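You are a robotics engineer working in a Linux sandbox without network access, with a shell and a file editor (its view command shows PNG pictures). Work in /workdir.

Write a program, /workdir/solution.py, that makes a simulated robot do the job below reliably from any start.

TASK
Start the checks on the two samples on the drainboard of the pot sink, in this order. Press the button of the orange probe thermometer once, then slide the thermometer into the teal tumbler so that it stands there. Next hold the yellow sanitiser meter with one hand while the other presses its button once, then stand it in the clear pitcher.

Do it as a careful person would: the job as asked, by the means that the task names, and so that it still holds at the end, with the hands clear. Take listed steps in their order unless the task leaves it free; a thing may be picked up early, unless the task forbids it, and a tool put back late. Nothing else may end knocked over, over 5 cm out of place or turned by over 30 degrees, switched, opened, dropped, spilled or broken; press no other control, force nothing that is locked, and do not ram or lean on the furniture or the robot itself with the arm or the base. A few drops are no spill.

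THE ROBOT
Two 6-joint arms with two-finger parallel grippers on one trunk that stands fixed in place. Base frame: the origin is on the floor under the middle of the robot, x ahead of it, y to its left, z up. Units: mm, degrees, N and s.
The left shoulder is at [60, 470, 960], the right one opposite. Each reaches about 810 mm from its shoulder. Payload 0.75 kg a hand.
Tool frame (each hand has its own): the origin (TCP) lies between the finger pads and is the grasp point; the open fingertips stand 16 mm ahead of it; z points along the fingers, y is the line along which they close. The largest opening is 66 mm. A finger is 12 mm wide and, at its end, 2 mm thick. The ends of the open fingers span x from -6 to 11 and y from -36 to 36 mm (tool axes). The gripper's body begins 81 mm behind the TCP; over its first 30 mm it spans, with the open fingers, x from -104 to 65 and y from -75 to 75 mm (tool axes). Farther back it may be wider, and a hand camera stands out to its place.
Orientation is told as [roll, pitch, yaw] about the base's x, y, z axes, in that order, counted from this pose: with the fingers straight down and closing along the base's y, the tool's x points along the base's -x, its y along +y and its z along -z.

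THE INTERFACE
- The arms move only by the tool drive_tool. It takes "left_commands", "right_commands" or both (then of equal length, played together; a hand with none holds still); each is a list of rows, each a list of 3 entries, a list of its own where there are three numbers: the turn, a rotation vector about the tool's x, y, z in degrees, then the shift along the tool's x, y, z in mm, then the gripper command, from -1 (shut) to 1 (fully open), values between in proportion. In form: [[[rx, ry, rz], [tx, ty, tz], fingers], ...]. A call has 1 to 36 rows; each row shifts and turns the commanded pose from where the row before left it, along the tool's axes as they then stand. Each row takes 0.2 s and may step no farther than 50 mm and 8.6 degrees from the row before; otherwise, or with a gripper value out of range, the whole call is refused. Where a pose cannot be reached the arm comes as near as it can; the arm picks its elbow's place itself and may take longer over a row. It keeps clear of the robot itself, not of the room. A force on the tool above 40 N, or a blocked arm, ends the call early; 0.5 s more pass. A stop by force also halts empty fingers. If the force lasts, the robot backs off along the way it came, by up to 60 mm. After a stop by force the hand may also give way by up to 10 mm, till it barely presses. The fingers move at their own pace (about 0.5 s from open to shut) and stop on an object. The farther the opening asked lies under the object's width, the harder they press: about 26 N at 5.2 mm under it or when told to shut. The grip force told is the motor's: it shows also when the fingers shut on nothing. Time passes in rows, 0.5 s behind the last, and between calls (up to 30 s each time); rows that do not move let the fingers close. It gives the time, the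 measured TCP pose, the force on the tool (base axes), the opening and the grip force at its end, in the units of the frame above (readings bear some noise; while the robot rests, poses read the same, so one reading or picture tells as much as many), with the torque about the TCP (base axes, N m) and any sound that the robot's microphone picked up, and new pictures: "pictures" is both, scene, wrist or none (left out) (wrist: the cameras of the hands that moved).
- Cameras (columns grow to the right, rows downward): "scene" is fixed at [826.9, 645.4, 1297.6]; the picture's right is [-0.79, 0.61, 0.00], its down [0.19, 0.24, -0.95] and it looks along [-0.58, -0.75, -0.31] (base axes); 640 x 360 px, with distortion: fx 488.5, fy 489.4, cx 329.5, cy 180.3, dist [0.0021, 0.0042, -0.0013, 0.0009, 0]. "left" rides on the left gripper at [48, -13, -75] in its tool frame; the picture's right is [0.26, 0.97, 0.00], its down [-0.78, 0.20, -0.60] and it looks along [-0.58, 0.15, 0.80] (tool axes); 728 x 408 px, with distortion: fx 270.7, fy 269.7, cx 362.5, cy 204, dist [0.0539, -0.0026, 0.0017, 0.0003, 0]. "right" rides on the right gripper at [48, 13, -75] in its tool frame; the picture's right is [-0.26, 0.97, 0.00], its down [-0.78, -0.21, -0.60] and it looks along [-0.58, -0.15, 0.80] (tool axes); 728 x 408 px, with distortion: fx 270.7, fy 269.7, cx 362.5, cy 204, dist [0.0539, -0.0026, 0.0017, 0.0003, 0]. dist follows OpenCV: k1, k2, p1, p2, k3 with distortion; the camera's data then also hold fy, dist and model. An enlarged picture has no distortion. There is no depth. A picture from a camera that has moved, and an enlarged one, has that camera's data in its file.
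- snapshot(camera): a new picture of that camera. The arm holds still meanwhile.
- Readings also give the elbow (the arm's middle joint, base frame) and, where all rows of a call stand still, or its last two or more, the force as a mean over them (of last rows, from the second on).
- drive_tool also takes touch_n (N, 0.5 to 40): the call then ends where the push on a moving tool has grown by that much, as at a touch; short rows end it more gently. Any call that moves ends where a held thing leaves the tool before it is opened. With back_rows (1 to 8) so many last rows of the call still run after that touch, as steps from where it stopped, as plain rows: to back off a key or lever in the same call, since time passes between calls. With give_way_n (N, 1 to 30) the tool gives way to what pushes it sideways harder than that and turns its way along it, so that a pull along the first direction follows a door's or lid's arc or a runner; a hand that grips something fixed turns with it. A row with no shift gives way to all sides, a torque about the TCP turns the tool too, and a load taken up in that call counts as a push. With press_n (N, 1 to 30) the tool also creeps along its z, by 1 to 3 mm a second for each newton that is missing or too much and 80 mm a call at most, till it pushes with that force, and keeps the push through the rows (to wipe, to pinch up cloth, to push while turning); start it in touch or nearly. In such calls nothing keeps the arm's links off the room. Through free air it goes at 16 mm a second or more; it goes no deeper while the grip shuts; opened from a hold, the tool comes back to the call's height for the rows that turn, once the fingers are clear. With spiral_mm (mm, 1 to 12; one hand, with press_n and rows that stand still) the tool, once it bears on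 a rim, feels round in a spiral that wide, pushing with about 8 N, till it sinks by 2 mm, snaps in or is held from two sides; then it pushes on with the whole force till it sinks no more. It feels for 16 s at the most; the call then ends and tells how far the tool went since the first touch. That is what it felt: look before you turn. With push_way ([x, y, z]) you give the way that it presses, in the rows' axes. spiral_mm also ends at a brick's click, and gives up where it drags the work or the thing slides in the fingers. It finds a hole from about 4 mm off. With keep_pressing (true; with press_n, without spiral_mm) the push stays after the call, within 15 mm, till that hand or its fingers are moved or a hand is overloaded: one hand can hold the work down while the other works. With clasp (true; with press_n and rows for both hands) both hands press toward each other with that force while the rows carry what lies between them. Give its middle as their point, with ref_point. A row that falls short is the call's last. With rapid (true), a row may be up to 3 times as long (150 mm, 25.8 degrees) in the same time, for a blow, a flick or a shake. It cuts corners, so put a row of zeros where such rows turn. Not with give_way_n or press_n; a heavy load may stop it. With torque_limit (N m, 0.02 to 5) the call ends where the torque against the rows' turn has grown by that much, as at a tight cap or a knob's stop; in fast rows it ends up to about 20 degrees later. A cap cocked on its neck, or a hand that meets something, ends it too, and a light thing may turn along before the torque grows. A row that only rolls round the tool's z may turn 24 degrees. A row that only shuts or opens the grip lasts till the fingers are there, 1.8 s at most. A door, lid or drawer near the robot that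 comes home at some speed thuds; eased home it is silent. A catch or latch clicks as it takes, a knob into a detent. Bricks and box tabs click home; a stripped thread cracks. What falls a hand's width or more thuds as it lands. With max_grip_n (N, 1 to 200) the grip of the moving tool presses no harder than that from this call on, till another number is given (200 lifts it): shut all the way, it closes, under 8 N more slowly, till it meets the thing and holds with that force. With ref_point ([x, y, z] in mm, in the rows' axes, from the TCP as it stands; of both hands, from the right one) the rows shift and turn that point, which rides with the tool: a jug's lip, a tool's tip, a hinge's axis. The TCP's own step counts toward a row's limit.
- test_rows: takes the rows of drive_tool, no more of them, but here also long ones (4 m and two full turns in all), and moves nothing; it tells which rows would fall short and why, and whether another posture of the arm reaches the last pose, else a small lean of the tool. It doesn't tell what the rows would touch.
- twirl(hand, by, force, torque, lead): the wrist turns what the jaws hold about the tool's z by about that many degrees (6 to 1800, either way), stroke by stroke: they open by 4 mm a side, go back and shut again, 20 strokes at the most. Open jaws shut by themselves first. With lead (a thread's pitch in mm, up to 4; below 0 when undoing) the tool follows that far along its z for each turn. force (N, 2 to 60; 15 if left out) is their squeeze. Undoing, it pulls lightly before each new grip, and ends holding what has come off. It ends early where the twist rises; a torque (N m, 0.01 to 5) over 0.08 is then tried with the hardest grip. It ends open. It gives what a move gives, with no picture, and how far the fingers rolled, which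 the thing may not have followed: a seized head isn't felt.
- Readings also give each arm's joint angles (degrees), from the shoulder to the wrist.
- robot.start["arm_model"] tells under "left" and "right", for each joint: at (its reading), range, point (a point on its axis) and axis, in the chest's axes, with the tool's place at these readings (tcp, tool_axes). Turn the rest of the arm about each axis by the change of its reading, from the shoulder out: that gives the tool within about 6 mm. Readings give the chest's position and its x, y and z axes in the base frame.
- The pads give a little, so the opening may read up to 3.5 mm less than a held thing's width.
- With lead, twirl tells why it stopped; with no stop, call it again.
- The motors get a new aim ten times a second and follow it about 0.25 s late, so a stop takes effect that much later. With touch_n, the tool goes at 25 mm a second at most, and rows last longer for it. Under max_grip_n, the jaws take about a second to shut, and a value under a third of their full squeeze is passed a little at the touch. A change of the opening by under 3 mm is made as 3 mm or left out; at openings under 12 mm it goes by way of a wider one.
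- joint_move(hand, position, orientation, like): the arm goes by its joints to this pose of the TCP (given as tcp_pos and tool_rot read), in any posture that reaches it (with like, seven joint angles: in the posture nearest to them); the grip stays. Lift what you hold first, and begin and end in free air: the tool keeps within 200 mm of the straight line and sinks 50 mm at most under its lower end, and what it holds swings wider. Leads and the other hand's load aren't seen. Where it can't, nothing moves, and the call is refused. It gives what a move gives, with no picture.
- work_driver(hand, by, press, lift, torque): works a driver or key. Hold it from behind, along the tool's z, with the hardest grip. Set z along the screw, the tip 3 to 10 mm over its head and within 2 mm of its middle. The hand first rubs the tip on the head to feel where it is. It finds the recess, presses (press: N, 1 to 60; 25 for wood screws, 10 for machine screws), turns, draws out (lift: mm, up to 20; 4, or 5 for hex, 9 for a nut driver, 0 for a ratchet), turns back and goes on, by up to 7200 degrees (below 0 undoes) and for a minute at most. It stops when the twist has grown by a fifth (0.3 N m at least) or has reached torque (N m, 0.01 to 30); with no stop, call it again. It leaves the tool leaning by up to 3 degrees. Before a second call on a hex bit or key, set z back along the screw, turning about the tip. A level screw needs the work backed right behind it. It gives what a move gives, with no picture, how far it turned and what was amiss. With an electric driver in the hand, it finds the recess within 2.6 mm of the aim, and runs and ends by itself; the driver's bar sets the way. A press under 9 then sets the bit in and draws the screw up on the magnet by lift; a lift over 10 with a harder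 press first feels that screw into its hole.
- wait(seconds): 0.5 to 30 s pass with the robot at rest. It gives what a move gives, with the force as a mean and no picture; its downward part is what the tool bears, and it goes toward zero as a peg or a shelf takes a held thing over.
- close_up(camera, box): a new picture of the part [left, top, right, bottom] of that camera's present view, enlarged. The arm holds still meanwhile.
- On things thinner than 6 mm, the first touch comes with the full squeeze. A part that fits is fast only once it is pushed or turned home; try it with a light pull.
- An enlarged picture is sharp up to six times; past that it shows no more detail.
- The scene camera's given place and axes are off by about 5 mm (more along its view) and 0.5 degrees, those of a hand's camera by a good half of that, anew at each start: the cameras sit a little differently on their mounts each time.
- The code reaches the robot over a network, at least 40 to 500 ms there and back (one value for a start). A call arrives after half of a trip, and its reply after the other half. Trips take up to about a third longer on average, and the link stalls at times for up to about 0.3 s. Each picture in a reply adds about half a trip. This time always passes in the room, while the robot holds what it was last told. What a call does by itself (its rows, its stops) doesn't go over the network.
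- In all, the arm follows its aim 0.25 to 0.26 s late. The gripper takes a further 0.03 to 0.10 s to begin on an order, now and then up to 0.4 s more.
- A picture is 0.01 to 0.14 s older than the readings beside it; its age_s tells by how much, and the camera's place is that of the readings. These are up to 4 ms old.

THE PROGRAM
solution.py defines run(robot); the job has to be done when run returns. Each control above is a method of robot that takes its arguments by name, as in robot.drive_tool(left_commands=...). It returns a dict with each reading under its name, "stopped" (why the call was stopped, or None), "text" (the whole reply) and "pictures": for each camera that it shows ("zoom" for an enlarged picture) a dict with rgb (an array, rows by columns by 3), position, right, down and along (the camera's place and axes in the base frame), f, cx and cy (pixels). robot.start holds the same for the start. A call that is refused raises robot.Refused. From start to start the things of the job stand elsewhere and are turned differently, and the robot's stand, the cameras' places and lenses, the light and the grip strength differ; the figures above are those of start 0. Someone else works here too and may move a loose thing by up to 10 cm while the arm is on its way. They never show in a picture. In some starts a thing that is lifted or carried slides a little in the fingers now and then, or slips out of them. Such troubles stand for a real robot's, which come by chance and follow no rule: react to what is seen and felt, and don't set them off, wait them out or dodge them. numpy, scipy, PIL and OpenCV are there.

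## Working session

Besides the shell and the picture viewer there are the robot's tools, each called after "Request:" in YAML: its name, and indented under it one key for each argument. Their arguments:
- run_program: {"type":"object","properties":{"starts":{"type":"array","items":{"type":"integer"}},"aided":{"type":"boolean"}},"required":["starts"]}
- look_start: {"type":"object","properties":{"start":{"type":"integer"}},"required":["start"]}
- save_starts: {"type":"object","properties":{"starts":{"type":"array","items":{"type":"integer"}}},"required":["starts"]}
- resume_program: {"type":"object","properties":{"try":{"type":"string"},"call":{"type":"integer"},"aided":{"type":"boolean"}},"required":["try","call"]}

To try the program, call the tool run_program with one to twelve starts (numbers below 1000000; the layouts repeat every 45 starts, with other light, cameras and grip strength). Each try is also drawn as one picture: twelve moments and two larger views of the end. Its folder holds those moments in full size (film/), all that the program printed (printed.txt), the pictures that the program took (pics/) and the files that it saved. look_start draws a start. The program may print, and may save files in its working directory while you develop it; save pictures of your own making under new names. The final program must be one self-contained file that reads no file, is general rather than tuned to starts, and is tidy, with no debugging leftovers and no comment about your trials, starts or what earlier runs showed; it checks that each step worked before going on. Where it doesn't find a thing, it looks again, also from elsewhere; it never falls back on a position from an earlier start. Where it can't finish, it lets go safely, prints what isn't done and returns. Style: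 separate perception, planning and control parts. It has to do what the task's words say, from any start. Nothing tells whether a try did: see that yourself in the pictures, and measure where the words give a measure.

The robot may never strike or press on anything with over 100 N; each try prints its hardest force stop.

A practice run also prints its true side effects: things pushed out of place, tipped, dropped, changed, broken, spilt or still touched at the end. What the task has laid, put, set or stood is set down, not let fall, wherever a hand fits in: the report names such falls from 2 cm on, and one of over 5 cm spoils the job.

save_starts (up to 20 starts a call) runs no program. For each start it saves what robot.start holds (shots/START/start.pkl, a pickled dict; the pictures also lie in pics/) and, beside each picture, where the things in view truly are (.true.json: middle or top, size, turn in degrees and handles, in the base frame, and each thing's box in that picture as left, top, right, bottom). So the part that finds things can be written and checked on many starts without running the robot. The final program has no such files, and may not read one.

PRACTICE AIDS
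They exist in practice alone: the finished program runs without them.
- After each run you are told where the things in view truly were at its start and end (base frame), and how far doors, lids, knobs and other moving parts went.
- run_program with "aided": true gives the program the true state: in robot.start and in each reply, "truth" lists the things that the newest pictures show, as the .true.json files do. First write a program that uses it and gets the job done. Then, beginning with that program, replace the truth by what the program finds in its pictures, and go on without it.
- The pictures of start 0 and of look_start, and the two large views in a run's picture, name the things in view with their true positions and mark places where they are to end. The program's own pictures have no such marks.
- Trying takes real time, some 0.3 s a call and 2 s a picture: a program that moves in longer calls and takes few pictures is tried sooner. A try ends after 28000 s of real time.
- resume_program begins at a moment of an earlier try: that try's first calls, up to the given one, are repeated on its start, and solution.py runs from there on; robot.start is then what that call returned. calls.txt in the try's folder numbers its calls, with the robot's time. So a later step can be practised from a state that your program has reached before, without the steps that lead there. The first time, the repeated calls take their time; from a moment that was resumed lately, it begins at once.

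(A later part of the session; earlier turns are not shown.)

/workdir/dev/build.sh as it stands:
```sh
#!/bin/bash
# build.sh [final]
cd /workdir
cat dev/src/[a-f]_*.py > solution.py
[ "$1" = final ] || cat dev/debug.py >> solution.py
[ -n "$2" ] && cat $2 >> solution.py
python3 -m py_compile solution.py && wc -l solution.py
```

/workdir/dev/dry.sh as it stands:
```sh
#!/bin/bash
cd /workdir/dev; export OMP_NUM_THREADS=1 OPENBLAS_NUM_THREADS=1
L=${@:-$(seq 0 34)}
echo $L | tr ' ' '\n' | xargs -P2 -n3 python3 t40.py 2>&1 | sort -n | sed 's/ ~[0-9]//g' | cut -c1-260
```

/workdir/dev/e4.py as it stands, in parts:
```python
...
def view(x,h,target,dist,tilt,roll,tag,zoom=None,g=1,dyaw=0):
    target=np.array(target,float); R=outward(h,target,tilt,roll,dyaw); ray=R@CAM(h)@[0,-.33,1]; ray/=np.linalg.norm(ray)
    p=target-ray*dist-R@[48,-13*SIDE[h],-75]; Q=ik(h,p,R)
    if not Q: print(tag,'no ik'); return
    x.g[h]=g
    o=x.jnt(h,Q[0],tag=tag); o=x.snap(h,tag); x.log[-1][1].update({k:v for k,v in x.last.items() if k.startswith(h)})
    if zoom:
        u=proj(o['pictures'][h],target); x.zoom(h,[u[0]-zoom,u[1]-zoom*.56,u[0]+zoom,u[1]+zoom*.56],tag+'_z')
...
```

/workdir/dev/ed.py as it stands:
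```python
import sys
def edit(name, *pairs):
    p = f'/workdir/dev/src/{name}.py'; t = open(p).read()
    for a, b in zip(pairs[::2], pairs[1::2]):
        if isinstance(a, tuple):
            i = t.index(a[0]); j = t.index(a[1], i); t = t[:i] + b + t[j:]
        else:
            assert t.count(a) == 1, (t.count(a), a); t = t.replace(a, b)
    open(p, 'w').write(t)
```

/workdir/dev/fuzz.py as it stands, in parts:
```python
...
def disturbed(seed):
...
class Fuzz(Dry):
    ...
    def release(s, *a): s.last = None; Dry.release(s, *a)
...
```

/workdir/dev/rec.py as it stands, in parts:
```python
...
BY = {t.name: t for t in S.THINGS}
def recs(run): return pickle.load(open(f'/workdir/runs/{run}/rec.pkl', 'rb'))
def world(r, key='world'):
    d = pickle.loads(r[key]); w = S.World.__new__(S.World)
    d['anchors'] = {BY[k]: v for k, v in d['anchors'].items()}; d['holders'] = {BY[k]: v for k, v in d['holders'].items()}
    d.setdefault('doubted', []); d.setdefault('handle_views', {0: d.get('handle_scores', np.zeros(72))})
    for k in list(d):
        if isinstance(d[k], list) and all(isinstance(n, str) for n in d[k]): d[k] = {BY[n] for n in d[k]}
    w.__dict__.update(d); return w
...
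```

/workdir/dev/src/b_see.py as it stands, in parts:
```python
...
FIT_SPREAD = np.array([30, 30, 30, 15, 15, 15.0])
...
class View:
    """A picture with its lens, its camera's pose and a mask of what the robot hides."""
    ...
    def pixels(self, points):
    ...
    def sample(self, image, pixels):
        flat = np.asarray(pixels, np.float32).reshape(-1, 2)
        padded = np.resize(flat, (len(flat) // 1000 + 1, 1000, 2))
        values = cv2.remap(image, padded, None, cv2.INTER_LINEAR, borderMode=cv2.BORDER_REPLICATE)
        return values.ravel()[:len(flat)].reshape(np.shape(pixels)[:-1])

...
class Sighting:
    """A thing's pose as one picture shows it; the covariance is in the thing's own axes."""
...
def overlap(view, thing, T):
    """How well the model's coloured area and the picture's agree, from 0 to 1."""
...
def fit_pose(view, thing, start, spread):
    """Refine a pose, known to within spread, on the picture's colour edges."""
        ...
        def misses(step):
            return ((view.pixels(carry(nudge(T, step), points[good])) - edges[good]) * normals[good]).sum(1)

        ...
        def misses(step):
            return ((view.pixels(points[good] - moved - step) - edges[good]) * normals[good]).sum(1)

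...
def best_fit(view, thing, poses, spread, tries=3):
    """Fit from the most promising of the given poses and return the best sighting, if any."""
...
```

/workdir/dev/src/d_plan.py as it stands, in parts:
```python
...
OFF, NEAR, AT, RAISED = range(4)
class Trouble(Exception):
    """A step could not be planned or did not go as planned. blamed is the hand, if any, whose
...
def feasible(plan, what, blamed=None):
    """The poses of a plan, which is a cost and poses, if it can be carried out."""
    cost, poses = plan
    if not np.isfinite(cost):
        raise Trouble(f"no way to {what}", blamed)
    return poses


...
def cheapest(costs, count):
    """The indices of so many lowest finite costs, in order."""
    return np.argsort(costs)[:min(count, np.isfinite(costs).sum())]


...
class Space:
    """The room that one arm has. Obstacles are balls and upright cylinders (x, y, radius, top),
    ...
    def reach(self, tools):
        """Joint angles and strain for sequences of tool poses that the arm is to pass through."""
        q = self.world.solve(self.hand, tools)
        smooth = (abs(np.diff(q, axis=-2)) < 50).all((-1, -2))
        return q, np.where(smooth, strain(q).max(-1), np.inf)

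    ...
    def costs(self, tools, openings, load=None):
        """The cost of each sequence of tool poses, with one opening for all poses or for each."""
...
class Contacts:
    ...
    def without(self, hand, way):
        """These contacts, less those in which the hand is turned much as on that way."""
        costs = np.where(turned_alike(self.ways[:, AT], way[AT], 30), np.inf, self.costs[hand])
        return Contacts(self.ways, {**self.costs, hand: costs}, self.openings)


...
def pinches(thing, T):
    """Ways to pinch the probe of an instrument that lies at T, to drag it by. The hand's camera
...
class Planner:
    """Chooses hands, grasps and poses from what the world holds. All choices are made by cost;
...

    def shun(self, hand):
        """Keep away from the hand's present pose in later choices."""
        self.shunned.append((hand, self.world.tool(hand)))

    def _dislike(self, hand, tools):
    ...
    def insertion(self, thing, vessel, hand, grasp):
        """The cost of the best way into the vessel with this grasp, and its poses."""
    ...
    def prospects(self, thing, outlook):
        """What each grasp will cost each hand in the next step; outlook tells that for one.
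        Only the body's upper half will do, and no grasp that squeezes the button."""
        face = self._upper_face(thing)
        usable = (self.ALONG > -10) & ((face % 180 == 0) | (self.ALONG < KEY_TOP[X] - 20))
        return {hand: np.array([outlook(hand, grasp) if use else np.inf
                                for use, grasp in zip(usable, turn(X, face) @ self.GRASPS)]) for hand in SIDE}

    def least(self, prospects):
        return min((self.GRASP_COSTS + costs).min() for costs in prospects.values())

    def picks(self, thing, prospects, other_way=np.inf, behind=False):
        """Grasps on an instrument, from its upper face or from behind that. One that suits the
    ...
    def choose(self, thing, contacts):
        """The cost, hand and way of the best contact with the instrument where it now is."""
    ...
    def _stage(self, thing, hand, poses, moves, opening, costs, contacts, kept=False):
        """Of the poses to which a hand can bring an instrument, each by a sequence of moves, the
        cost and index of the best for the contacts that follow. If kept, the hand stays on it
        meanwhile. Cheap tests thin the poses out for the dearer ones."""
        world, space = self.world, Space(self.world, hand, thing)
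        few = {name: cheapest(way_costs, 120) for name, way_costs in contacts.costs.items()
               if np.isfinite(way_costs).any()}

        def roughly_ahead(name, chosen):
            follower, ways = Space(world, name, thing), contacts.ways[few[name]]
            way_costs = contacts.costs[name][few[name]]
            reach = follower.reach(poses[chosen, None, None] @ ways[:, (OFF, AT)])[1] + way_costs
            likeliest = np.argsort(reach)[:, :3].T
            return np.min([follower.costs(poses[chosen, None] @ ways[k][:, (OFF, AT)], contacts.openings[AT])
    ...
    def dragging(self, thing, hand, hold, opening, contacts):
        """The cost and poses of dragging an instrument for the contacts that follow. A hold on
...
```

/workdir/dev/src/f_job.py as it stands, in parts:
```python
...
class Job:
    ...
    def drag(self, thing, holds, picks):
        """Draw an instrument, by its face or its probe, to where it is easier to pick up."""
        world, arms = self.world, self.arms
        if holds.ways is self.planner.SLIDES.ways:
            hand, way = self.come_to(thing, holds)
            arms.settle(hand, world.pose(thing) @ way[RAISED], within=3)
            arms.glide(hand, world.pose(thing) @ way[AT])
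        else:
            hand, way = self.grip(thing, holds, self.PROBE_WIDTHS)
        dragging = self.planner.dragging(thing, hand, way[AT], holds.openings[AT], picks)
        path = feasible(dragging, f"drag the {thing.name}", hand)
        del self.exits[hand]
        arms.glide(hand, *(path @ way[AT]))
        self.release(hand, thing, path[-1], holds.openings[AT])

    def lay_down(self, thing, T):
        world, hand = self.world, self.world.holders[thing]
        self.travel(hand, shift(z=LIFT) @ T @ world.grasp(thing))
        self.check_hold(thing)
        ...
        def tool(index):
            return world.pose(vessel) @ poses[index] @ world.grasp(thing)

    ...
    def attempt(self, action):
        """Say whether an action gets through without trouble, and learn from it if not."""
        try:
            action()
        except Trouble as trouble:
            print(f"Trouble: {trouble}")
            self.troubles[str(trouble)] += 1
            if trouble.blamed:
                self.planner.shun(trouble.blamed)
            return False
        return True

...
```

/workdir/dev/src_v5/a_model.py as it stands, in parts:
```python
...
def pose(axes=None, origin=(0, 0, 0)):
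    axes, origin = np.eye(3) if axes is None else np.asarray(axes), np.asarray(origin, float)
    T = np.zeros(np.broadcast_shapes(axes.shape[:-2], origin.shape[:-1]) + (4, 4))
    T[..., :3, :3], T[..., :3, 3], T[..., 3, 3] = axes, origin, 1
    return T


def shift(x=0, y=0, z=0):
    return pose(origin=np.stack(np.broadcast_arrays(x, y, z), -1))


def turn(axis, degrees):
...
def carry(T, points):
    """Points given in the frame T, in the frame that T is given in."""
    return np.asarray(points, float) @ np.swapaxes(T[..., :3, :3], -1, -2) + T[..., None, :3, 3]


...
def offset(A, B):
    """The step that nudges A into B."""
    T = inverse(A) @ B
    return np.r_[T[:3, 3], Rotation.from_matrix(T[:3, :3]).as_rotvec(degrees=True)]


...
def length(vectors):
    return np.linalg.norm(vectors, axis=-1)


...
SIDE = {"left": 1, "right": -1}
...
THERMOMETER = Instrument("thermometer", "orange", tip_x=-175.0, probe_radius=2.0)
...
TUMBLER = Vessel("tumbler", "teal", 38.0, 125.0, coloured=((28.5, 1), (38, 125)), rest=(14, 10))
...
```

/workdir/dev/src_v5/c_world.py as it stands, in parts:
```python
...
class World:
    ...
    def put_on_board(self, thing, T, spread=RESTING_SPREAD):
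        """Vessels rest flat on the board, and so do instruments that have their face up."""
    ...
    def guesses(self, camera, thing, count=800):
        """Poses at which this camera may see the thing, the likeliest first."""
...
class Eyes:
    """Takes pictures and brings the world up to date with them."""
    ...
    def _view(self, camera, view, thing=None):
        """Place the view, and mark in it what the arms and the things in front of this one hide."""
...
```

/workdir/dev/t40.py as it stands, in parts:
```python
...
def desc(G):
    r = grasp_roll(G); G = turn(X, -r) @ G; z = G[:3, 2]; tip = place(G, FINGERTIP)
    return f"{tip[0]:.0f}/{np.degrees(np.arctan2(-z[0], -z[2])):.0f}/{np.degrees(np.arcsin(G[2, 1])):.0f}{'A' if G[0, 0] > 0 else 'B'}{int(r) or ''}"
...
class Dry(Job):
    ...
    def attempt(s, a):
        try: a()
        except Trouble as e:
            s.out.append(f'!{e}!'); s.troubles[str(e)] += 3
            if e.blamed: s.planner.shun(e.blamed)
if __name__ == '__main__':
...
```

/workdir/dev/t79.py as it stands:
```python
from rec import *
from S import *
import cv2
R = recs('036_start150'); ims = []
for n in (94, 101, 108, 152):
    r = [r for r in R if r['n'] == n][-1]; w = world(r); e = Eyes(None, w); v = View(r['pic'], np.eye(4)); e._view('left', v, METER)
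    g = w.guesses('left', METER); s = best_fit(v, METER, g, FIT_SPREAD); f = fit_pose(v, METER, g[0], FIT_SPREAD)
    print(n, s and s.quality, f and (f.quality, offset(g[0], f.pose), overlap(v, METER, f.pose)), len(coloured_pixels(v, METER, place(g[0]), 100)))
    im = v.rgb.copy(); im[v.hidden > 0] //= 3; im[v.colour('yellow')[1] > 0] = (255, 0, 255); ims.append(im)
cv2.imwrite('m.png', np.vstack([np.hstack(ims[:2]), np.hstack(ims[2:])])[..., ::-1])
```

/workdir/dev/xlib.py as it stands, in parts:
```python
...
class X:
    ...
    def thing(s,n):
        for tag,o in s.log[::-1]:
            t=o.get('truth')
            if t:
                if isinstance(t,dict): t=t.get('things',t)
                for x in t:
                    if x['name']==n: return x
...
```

```bash
cd /workdir/dev; cat > /tmp/e.py <<'EOF'
from ed import edit
edit('b_see', '''    support = (abs(misses(np.zeros(6))) < 2.5 * tolerance).sum() / len(points)
    return Sighting(''', '''    telling = good | (view.sample(view.glare, pixels - normals) == 0)
    support = (abs(misses(np.zeros(6))) < 2.5 * tolerance).sum() / telling.sum()
    return Sighting(''')
EOF
PYTHONPATH=. python3 /tmp/e.py; python3 t79.py; cat > t83.py <<'EOF'
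from rec import *
from S import *
import cv2
ims = []
for a in sys.argv[1:]:
    s, n, t = a.split(':'); run = sorted(glob.glob(f'/workdir/runs/*{s}/rec.pkl'))[-1].split('/')[-2]
    r = [r for r in recs(run) if r['n'] == int(n) and r['thing'].startswith(t)][-1]; th = BY[r['thing']]
    w = world(r); e = Eyes(None, w); v = View(r['pic'], np.eye(4)); e._view(r['cam'], v, th)
    g = w.guesses(r['cam'], th); b = best_fit(v, th, g, FIT_SPREAD); f = fit_pose(v, th, g[0], FIT_SPREAD)
    print(a, r['found'], b and round(b.quality, 2), f and (round(f.quality, 2), round(overlap(v, th, f.pose), 2)))
    im = v.rgb.copy(); im[v.hidden > 0] //= 2
    for T, c in ((g[0], (0, 255, 0)), (b and b.pose, (255, 0, 255))):
        if T is not None:
            for sh in th.shapes: cv2.polylines(im, [cv2.convexHull(v.pixels(carry(T, sh.points)).astype(np.int32))], True, c, 1)
    im = cv2.resize(im, (485, 272)); cv2.putText(im, a, (5, 20), 0, .6, (255, 0, 0), 2); ims.append(im)
while len(ims) % 3: ims.append(ims[0] * 0)
cv2.imwrite('m.png', np.vstack([np.hstack(ims[k:k + 3]) for k in range(0, len(ims), 3)])[..., ::-1])
EOF
python3 t83.py t150:115:m t150:137:m t150:180:m t107:138:m t108:185:m t121:161:m t138:93:m t147:92:m 032_start95:136:m t110:68:m t111:87:m t123:75:m
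```

```text
94 0.5963341751894176 (np.float64(0.5963341751894176), array([ 6.4, -2. , -0.7, -3.6, -2.1, -0.6]), np.float64(0.7860768672951414)) 90
101 0.5515185042327291 (np.float64(0.5679227317442699), array([ 8.3,  1.6, -3.7, -0.8,  0.8,  0.7]), np.float64(0.7721196690006366)) 90
108 0.5305213082259663 (np.float64(0.5168919722497523), array([ 7.1, -0.1, -2.1, -0.6,  0.6,  0.3]), np.float64(0.6947472745292369)) 90
152 0.6187811885679723 (np.float64(0.6106984379825431), array([ 3.4,  1.9, -2.6, -0.5,  0.6, -0.1]), np.float64(0.781431334622824)) 90
t150:115:m False 0.62 (np.float64(0.62), np.float64(0.78))
t150:137:m True None (np.float64(0.01), np.float64(0.04))
t150:180:m False 0.59 (np.float64(0.55), np.float64(0.77))
t107:138:m True None None
t108:185:m True 0.72 (np.float64(0.72), np.float64(0.8))
t121:161:m True 0.71 (np.float64(0.15), np.float64(0.38))
t138:93:m True None None
t147:92:m True None (np.float64(0.02), np.float64(0.18))
032_start95:136:m True None None
t110:68:m False None (np.float64(0.02), np.float64(0.21))
t111:87:m True None None
t123:75:m True None None
```

View /workdir/dev/m.png

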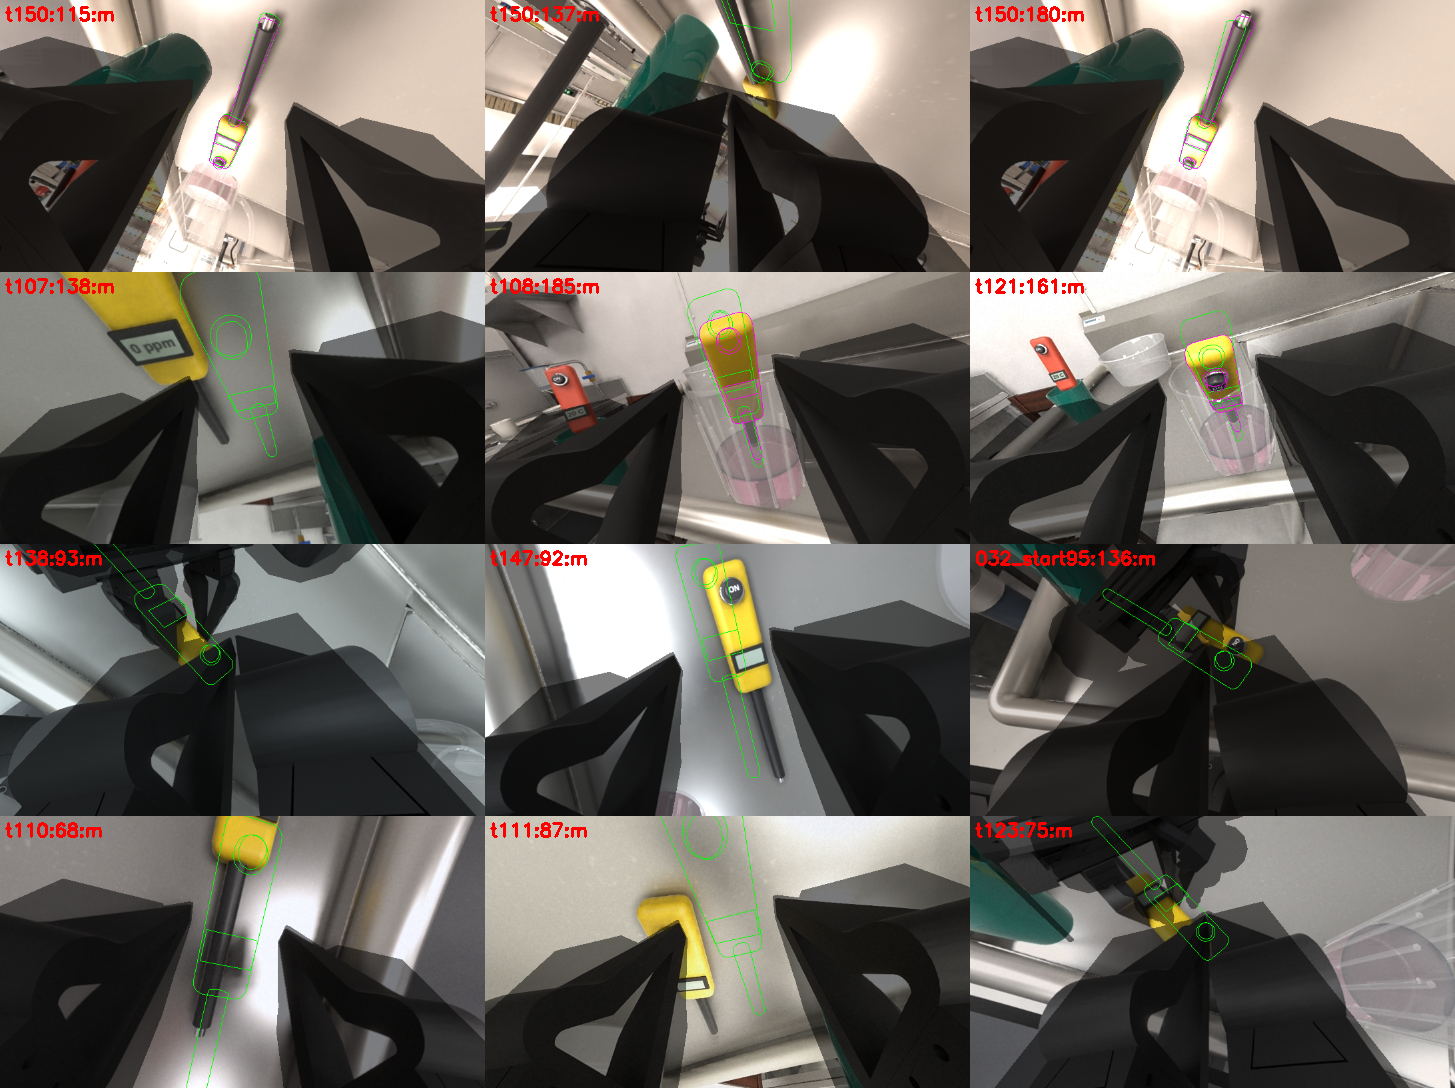

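```bash
cd /workdir/dev; cat > t84.py <<'EOF'
import glob, re
from rec import *
for f in sorted(glob.glob('/workdir/runs/02[5-9]*/dev.txt') + glob.glob('/workdir/runs/03*/dev.txt')):
    L = open(f).read().split('\n'); run = f.split('/')[-2]
    for i, l in enumerate(L):
        if '] drag ' not in l: continue
        seg = []
        for m in L[i + 1:]:
            if re.search(r'\] (drag|pick_up|next_step)', m) or ('choose' in m and seg and any('drive' in s for s in seg)): break
            seg.append(m)
        dr = [m for m in seg if 'drive' in m]; ws = [float(re.search(r' w ([\d.]+)', m)[1]) for m in dr]
        if not ws or max(ws[1:] + [0]) > 6: continue
        sees = [m for m in seg if ' see ' in m]
        zs = [re.search(r'\[ *([-\d.]+) +([-\d.]+) +([-\d.]+) *\] q.*F (\d+)', m).groups() for m in dr[-4:]]
        print(run, l.split(']')[0][1:], l.split()[-1][:5], re.search(r'choose (.*)', seg[0])[1][:48], [f'{z[2]}/F{z[3]}' for z in zs], 'ANEW' if sees[-1].count('(q') > 1 else re.sub(r'err.*', '', sees[-1].split('see')[1])[-42:])
EOF
python3 t84.py | cut -c1-210
```

```text
027_start19 51 101 therm left 2.5 tip[-5.  -3.7  9.3] b-14 s26 w59 A ['936.3/F25', '927.4/F14', '927.7/F22', '993.2/F8'] ter True  (q0.90 d[ 5 -2 -1  2  0 -1] ok) 
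027_start30 78 136 meter right 2.4 tip[-4.2 -3.1  6.8] b0 s10 w-50 A ['937.3/F23', '932.6/F23', '932.4/F20', '1009.1/F24'] ter True  (q0.91 d[-7 -1  0 -2  0  0] ok) 
027_start31 30 53 therm left 3.3 tip[-6.9 -3.2  9.3] b14 s26 w38 A ['942.2/F31', '935.7/F12', '935.3/F21', '1000.5/F10'] ter True  (q0.88 d[ 1 -3  0  1  0 -8] ok) 
028_start34 35 51 therm left 2.6 tip[-4.3 -3.4  9.3] b-14 s-13 w57 B ['934.9/F17', '929.4/F11', '930.1/F18', '997.1/F10'] ter True  (q0.78 d[-5 -1 -2  1  0 -1] ok) 
030_start54 111 233 meter right 1.5 tip[-4.  -2.5  6.7] b0 s13 w-30 A ['936.8/F7', '930.5/F23', '930.5/F21', '1006./F25'] ter True  (q0.93 d[-4 -1  0  0  1  1] ok) 
030_start55 32 52 therm left 2.5 tip[-7.  -3.5  8.3] b8 s19 w37 A ['940.8/F25', '934.4/F24', '935.8/F24', '1008.4/F9'] ter True  (q0.90 d[ 2  1 -1  0  0 -1] ok) 
030_start59 140 250 meter right 1.9 tip[-4.9 -4.   8.3] b-8 s19 w62 A ['937.6/F21', '929.6/F14', '930.2/F16', '1002.9/F9'] ter True  (q0.86 d[-3 -1  0  1  0  1] ok) 
031_start51 125 246 meter left 1.7 tip[-2.2  2.7  8.3] b-22 s10 w-27 B ['1209./F6', '1022.8/F4']  the meter
031_start51 131 264 meter left 1.7 tip[-2.3  2.8  8.3] b-22 s10 w61 A ['948.3/F7', '940.2/F9', '933.6/F16', '1013.9/F8']  left meter False  
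032_start100 32 64 therm left 2.6 tip[-6.  -3.6  9.3] b-0 s26 w50 A ['944.3/F21', '937.8/F13', '939.1/F22', '1007./F8'] ter True  (q0.92 d[ 0  0  0  1  1 -1] ok) 
032_start99 53 106 therm right 2.4 tip[-3.4  3.1  9.3] b-25 s13 w-44 B ['936.6/F27', '932.3/F10', '932.4/F18', '997.7/F9'] ter True  (q0.80 d[-6 -3  0 -1  0  0] ok) 
034_start120 72 168 meter right 1.5 tip[-4.5 -2.   6.5] b0 s15 w-10 A ['941.7/F21', '932.4/F24', '932.7/F20', '1016.4/F11'] ter True  (q0.83 d[-3 -1 -3  3  2 -1] ok) 
035_start124 31 55 therm left 2.6 tip[-4.3 -3.4  9.3] b-14 s-13 w57 B ['935.1/F25', '929.3/F11', '929.4/F18', '996./F10'] ter True  (q0.79 d[-6 -2 -1  1  0  0] ok) 
036_start145 31 50 therm left 2.3 tip[-6.6 -1.9  7.3] b8 s29 w-3 A ['939.6/F25', '932.1/F22', '933.8/F25', '1007.2/F9'] ermometer True  (q0.93 d[5 0 1 0 0 0] ok) 
036_start150 126 265 meter left 3.9 tip[ -3.3 -10.   -2.2] b-45 s53 w32 B-9 ['946.9/F25', '938.1/F12', '927.4/F21', '992./F8'] ANEW
036_start150 137 294 meter left 3.7 tip[ -3.3 -10.   -2.2] b-45 s53 w32 B-9 ['944./F23', '938.4/F11', '929.9/F20', '995.5/F7'] ANEW
036_start150 156 327 meter left 4.0 tip[ -3.3 -10.   -2.2] b-45 s53 w32 B-9 ['945.8/F28', '938.4/F8', '928.6/F21', '992.9/F8'] ANEW
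036_start150 167 360 meter left 3.7 tip[ -3.3 -10.   -2.2] b-45 s53 w32 B-9 ['947.4/F27', '938.3/F9', '929.9/F16', '995.4/F8'] ANEW
```

```bash
cd /workdir/dev; cat > /tmp/e.py <<'EOF'
from ed import edit
edit('d_plan', '''    def shun(self, hand):
        """Keep away from the hand's present pose in later choices."""
        self.shunned.append((hand, self.world.tool(hand)))
''', '''    def shun(self, hand, tool):
        """Keep the hand away from this pose in later choices."""
        self.shunned.append((hand, tool))
''')
edit('f_job', '''                self.planner.shun(trouble.blamed)
''', '''                self.planner.shun(trouble.blamed, self.world.tool(trouble.blamed))
''', '''        dragging = self.planner.dragging(thing, hand, way[AT], holds.openings[AT], picks)
        path = feasible(dragging, f"drag the {thing.name}", hand)
''', '''        dragging = self.planner.dragging(thing, hand, way[AT], holds.openings[AT], picks)
        start, path = world.pose(thing), feasible(dragging, f"drag the {thing.name}", hand)
''', '''        self.release(hand, thing, path[-1], holds.openings[AT])
''', '''        self.release(hand, thing, path[-1], holds.openings[AT])
        if length(offset(world.pose(thing), start)) < length(offset(world.pose(thing), path[-1])):
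            self.planner.shun(hand, start @ way[NEAR])
            raise Trouble(f"the {thing.name} did not follow the {hand} hand")
''')
EOF
PYTHONPATH=. python3 /tmp/e.py; sed -i 's/s.planner.shun(e.blamed)/s.planner.shun(e.blamed, s.world.tool(e.blamed))/' t40.py; cat > t85.py <<'EOF'
from fuzz import *
w, rng = disturbed(int(sys.argv[1])); p = Planner(w, start(0)['pictures']); th = THERMOMETER; v = TUMBLER
pr = p.prospects(th, lambda h, g: p.insertion(th, v, h, g)[0]); ow = 2.5 + p.least(pr); picks = p.picks(th, pr, ow)
print('ow', ow, p.choose(th, picks)[0], w.board[:2, 3], w.tub)
for name, holds in (('pinch', pinches(th, w.pose(th))), ('slide', p.SLIDES)):
    for _ in range(10):
        c, h, way = p.choose(th, holds)
        if h is None: print(name, 'none'); break
        print(name, h, round(c, 1), desc(way[AT]), p.dragging(th, h, way[AT], holds.openings[AT], picks)[0]); holds = holds.without(h, way)
for h in SIDE:
    sp = Space(w, h, th); tools = w.pose(th) @ pinches(th, w.pose(th)).ways
    print(h, 'pinch reach', np.isfinite(sp.reach(tools)[1]).sum(), np.isfinite(sp.costs(tools, (54, 54, 20, 20))).sum(), end=' ')
    tools = w.pose(th) @ p.SLIDES.ways; print('slide reach', np.isfinite(sp.reach(tools)[1]).sum(), np.isfinite(sp.costs(tools, 2)).sum(), np.isfinite(sp.costs(tools, 2) + p.SLIDES.costs[h]).sum())
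EOF
python3 t85.py 115
```

```text
ow 2.5165423759020284 inf [359.8 292.6] [849.8 127.6 893. ]
pinch right 1.8 -135/-31/-15B inf
pinch left 2.0 -135/22/-27B inf
pinch left 2.5 -110/-13/-38B inf
pinch none
slide left 2.4 -5/-8/19A inf
slide left 3.2 -5/-25/42A inf
slide left 3.4 -3/-45/53B-90 inf
slide left 3.6 -2/-25/36A inf
slide left 3.7 -3/-45/32B-90 inf
slide left 4.8 -4/-25/-26B inf
slide left 5.1 -5/-45/0A-90 inf
slide left 5.5 -3/-25/13A inf
slide none
left pinch reach 27 20 slide reach 283 47 47
right pinch reach 27 14 slide reach 0 0 0
```

```bash
cd /workdir/dev; sed -i 's/cheapest(way_costs, 120)/cheapest(way_costs, 700)/' src/d_plan.py; time python3 t85.py 115;  sed -i 's/cheapest(way_costs, 700)/cheapest(way_costs, 120)/' src/d_plan.py; cat >> t85.py <<'EOF'
for yaw in range(0, 360, 30):
    row = ''
    for y in range(-100, 200, 30):
        row += ' '
        for x in (500, 530, 560):
            w.put_on_board(th, shift(x, y, 904) @ turn(Z, yaw)); c = p.choose(th, picks)[0]; row += str(min(int(c), 9)) if np.isfinite(c) else '.'
    if yaw < 130: print(yaw, row)
    else: break
EOF
python3 t85.py 115 | tail -5
```

```text
ow 2.5165423759020284 inf [359.8 292.6] [849.8 127.6 893. ]
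pinch right 1.8 -135/-31/-15B 8.665687825634528
pinch left 2.0 -135/22/-27B 14.149711975200667
pinch left 2.5 -110/-13/-38B 9.102143305198092
pinch none
slide left 2.4 -5/-8/19A 11.801731588905978
slide left 3.2 -5/-25/42A 11.533098490133279
slide left 3.4 -3/-45/53B-90 12.14902002697964
slide left 3.6 -2/-25/36A 11.49954407440867
slide left 3.7 -3/-45/32B-90 12.124410922218583
slide left 4.8 -4/-25/-26B 11.796461404384269
slide left 5.1 -5/-45/0A-90 14.696394288696665
slide left 5.5 -3/-25/13A 11.531340542773034
slide none
left pinch reach 27 20 slide reach 283 47 47
right pinch reach 27 14 slide reach 0 0 0
0  556 444 644 555 444 233 123 234 346 49.
30  5.. 577 445 443 444 344 235 134 234 344
60  .8. 967 656 545 454 345 346 349 36. 467
90  99. .89 .45 324 224 213 224 149 26. 49.
120  998 965 942 821 411 101 011 112 427 87.
real	0m7.006s
user	0m6.718s
sys	0m0.376s
```

```bash
cd /workdir/dev; cat > /tmp/e.py <<'EOF'
from ed import edit
edit('d_plan', '''def turned_alike(''', '''def assorted(costs):
    """The indices of the lowest finite costs, and of a sample of the higher ones."""
    order = cheapest(costs, len(costs))
    return np.r_[order[:110], order[110::len(order) // 70 + 1]]


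def turned_alike(''', '''        few = {name: cheapest(way_costs, 120) for name, way_costs in contacts.costs.items()
''', '''        few = {name: assorted(way_costs) for name, way_costs in contacts.costs.items()
''')
EOF
PYTHONPATH=. python3 /tmp/e.py; export OMP_NUM_THREADS=1 OPENBLAS_NUM_THREADS=1; python3 t85.py 115 | head -7; python3 fuzz.py 115; ./dry.sh > dry2.txt; grep '!' dry2.txt; diff <(sed 's/ [0-9]*s$//' dry_new.txt) <(sed 's/ [0-9]*s$//' dry2.txt) | cut -c1-220; awk '{s+=$NF} END {print s/NR}' dry_new.txt dry2.txt; awk '{s+=$NF} END {print s/NR}' dry2.txt
```

```text
ow 2.5165423759020284 inf [359.8 292.6] [849.8 127.6 893. ]
pinch right 1.8 -135/-31/-15B inf
pinch left 2.0 -135/22/-27B inf
pinch left 2.5 -110/-13/-38B 10.765528066147375
pinch none
slide left 2.4 -5/-8/19A inf
slide left 3.2 -5/-25/42A inf
115 OK (512,233,0) (593,126,68) (469,-47,-79) (548,-221,0) P l4.2 t55 DRAG l2.5 -110/-13/-38B j51 >(624,98,23) G l7.5 -42/-50/-8B j44 M(420,13,112)z150r17 H r4.4 10/-10/0A180 M(420,68,161)z210r-165 H l1.2 44/10/0A I0.1 | G l3.2 10/-40/0A M(460,-42,-100)z55r-30 P r0.7 t30 >(460,-17,-90) G r1.6 28/20/0A j51 I0.4 | 15s
4c4
< 3 P l1.8 t30 j45 DRAG l1.9 -110/11/-27B j46 >(500,141,97) G l2.0 -8/-0/8A j43 I0.0 | G l6.0 10/-30/-8B M(453,52,-56)z55r-0 P r2.7 t55 M(424,24,-41)z210r41 H r3.1 44/-0/0A180 I1.6 |
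---
> 3 P l1.8 t30 j45 DRAG l1.9 -110/11/-27B j46 >(559,141,82) G l5.3 10/-0/15A j43 I0.0 | G l6.0 10/-30/-8B M(453,52,-56)z55r-0 P r2.7 t55 M(424,24,-41)z210r41 H r3.1 44/-0/0A180 I1.6 |
12.9286
12.4286
```

```bash
cd /workdir/dev; sed -i 's/np.r_\[order\[:110\], order\[110::len(order) \/\/ 70 + 1\]\]/np.r_[order[:200], order[200::len(order) \/\/ 100 + 1]]/' src/d_plan.py; export OMP_NUM_THREADS=1 OPENBLAS_NUM_THREADS=1; python3 fuzz.py 115; ./dry.sh > dry2.txt; grep '!' dry2.txt; diff <(sed 's/ [0-9]*s$//' dry_new.txt) <(sed 's/ [0-9]*s$//' dry2.txt) | cut -c1-220;  awk '{s+=$NF} END {print s/NR}' dry2.txt; /usr/bin/time -v python3 t40.py 3 2>&1 | grep -i "maximum res"
```

```text
115 OK (512,233,0) (593,126,68) (469,-47,-79) (548,-221,0) P l4.2 t55 DRAG r1.8 -135/-31/-15B j50 >(528,105,83) G l4.5 10/-0/15A j43 I0.0 | G l3.2 10/-40/0A M(460,-42,-120)z55r-30 P r0.4 t15 M(420,-42,-90)z270r0 H r1.5 44/10/0A180 I0.4 | 12s
4c4
< 3 P l1.8 t30 j45 DRAG l1.9 -110/11/-27B j46 >(500,141,97) G l2.0 -8/-0/8A j43 I0.0 | G l6.0 10/-30/-8B M(453,52,-56)z55r-0 P r2.7 t55 M(424,24,-41)z210r41 H r3.1 44/-0/0A180 I1.6 |
---
> 3 P l1.8 t30 j45 DRAG l1.9 -110/11/-27B j46 >(559,141,82) G l5.3 10/-0/15A j43 I0.0 | G l6.0 10/-30/-8B M(453,52,-56)z55r-0 P r2.7 t55 M(424,24,-41)z210r41 H r3.1 44/-0/0A180 I1.6 |
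10c10
< 9 P r1.0 t30 G r3.8 10/-21/-15A j50 I0.3 | G l3.0 10/-40/0A M(357,-92,-80)z55r0 P r0.8 t30 >(357,-92,-90) G r0.8 10/20/0A I0.4 |
---
> 9 P r1.0 t30 G r3.8 10/-21/-15A j50 I0.3 | G l3.0 10/-40/0A M(358,-147,-120)z55r-30 P r0.7 t30 >(357,-92,-90) G r0.8 10/20/0A I0.4 |
12.6571
```

```bash
cd /workdir/dev; ./build.sh debug; (export OMP_NUM_THREADS=1 OPENBLAS_NUM_THREADS=1; nohup sh -c "seq 210 629 | xargs -P2 -n5 python3 fuzz.py > fuzz2.txt 2>&1" >/dev/null 2>&1 &)
```

```text
2220 solution.py
```

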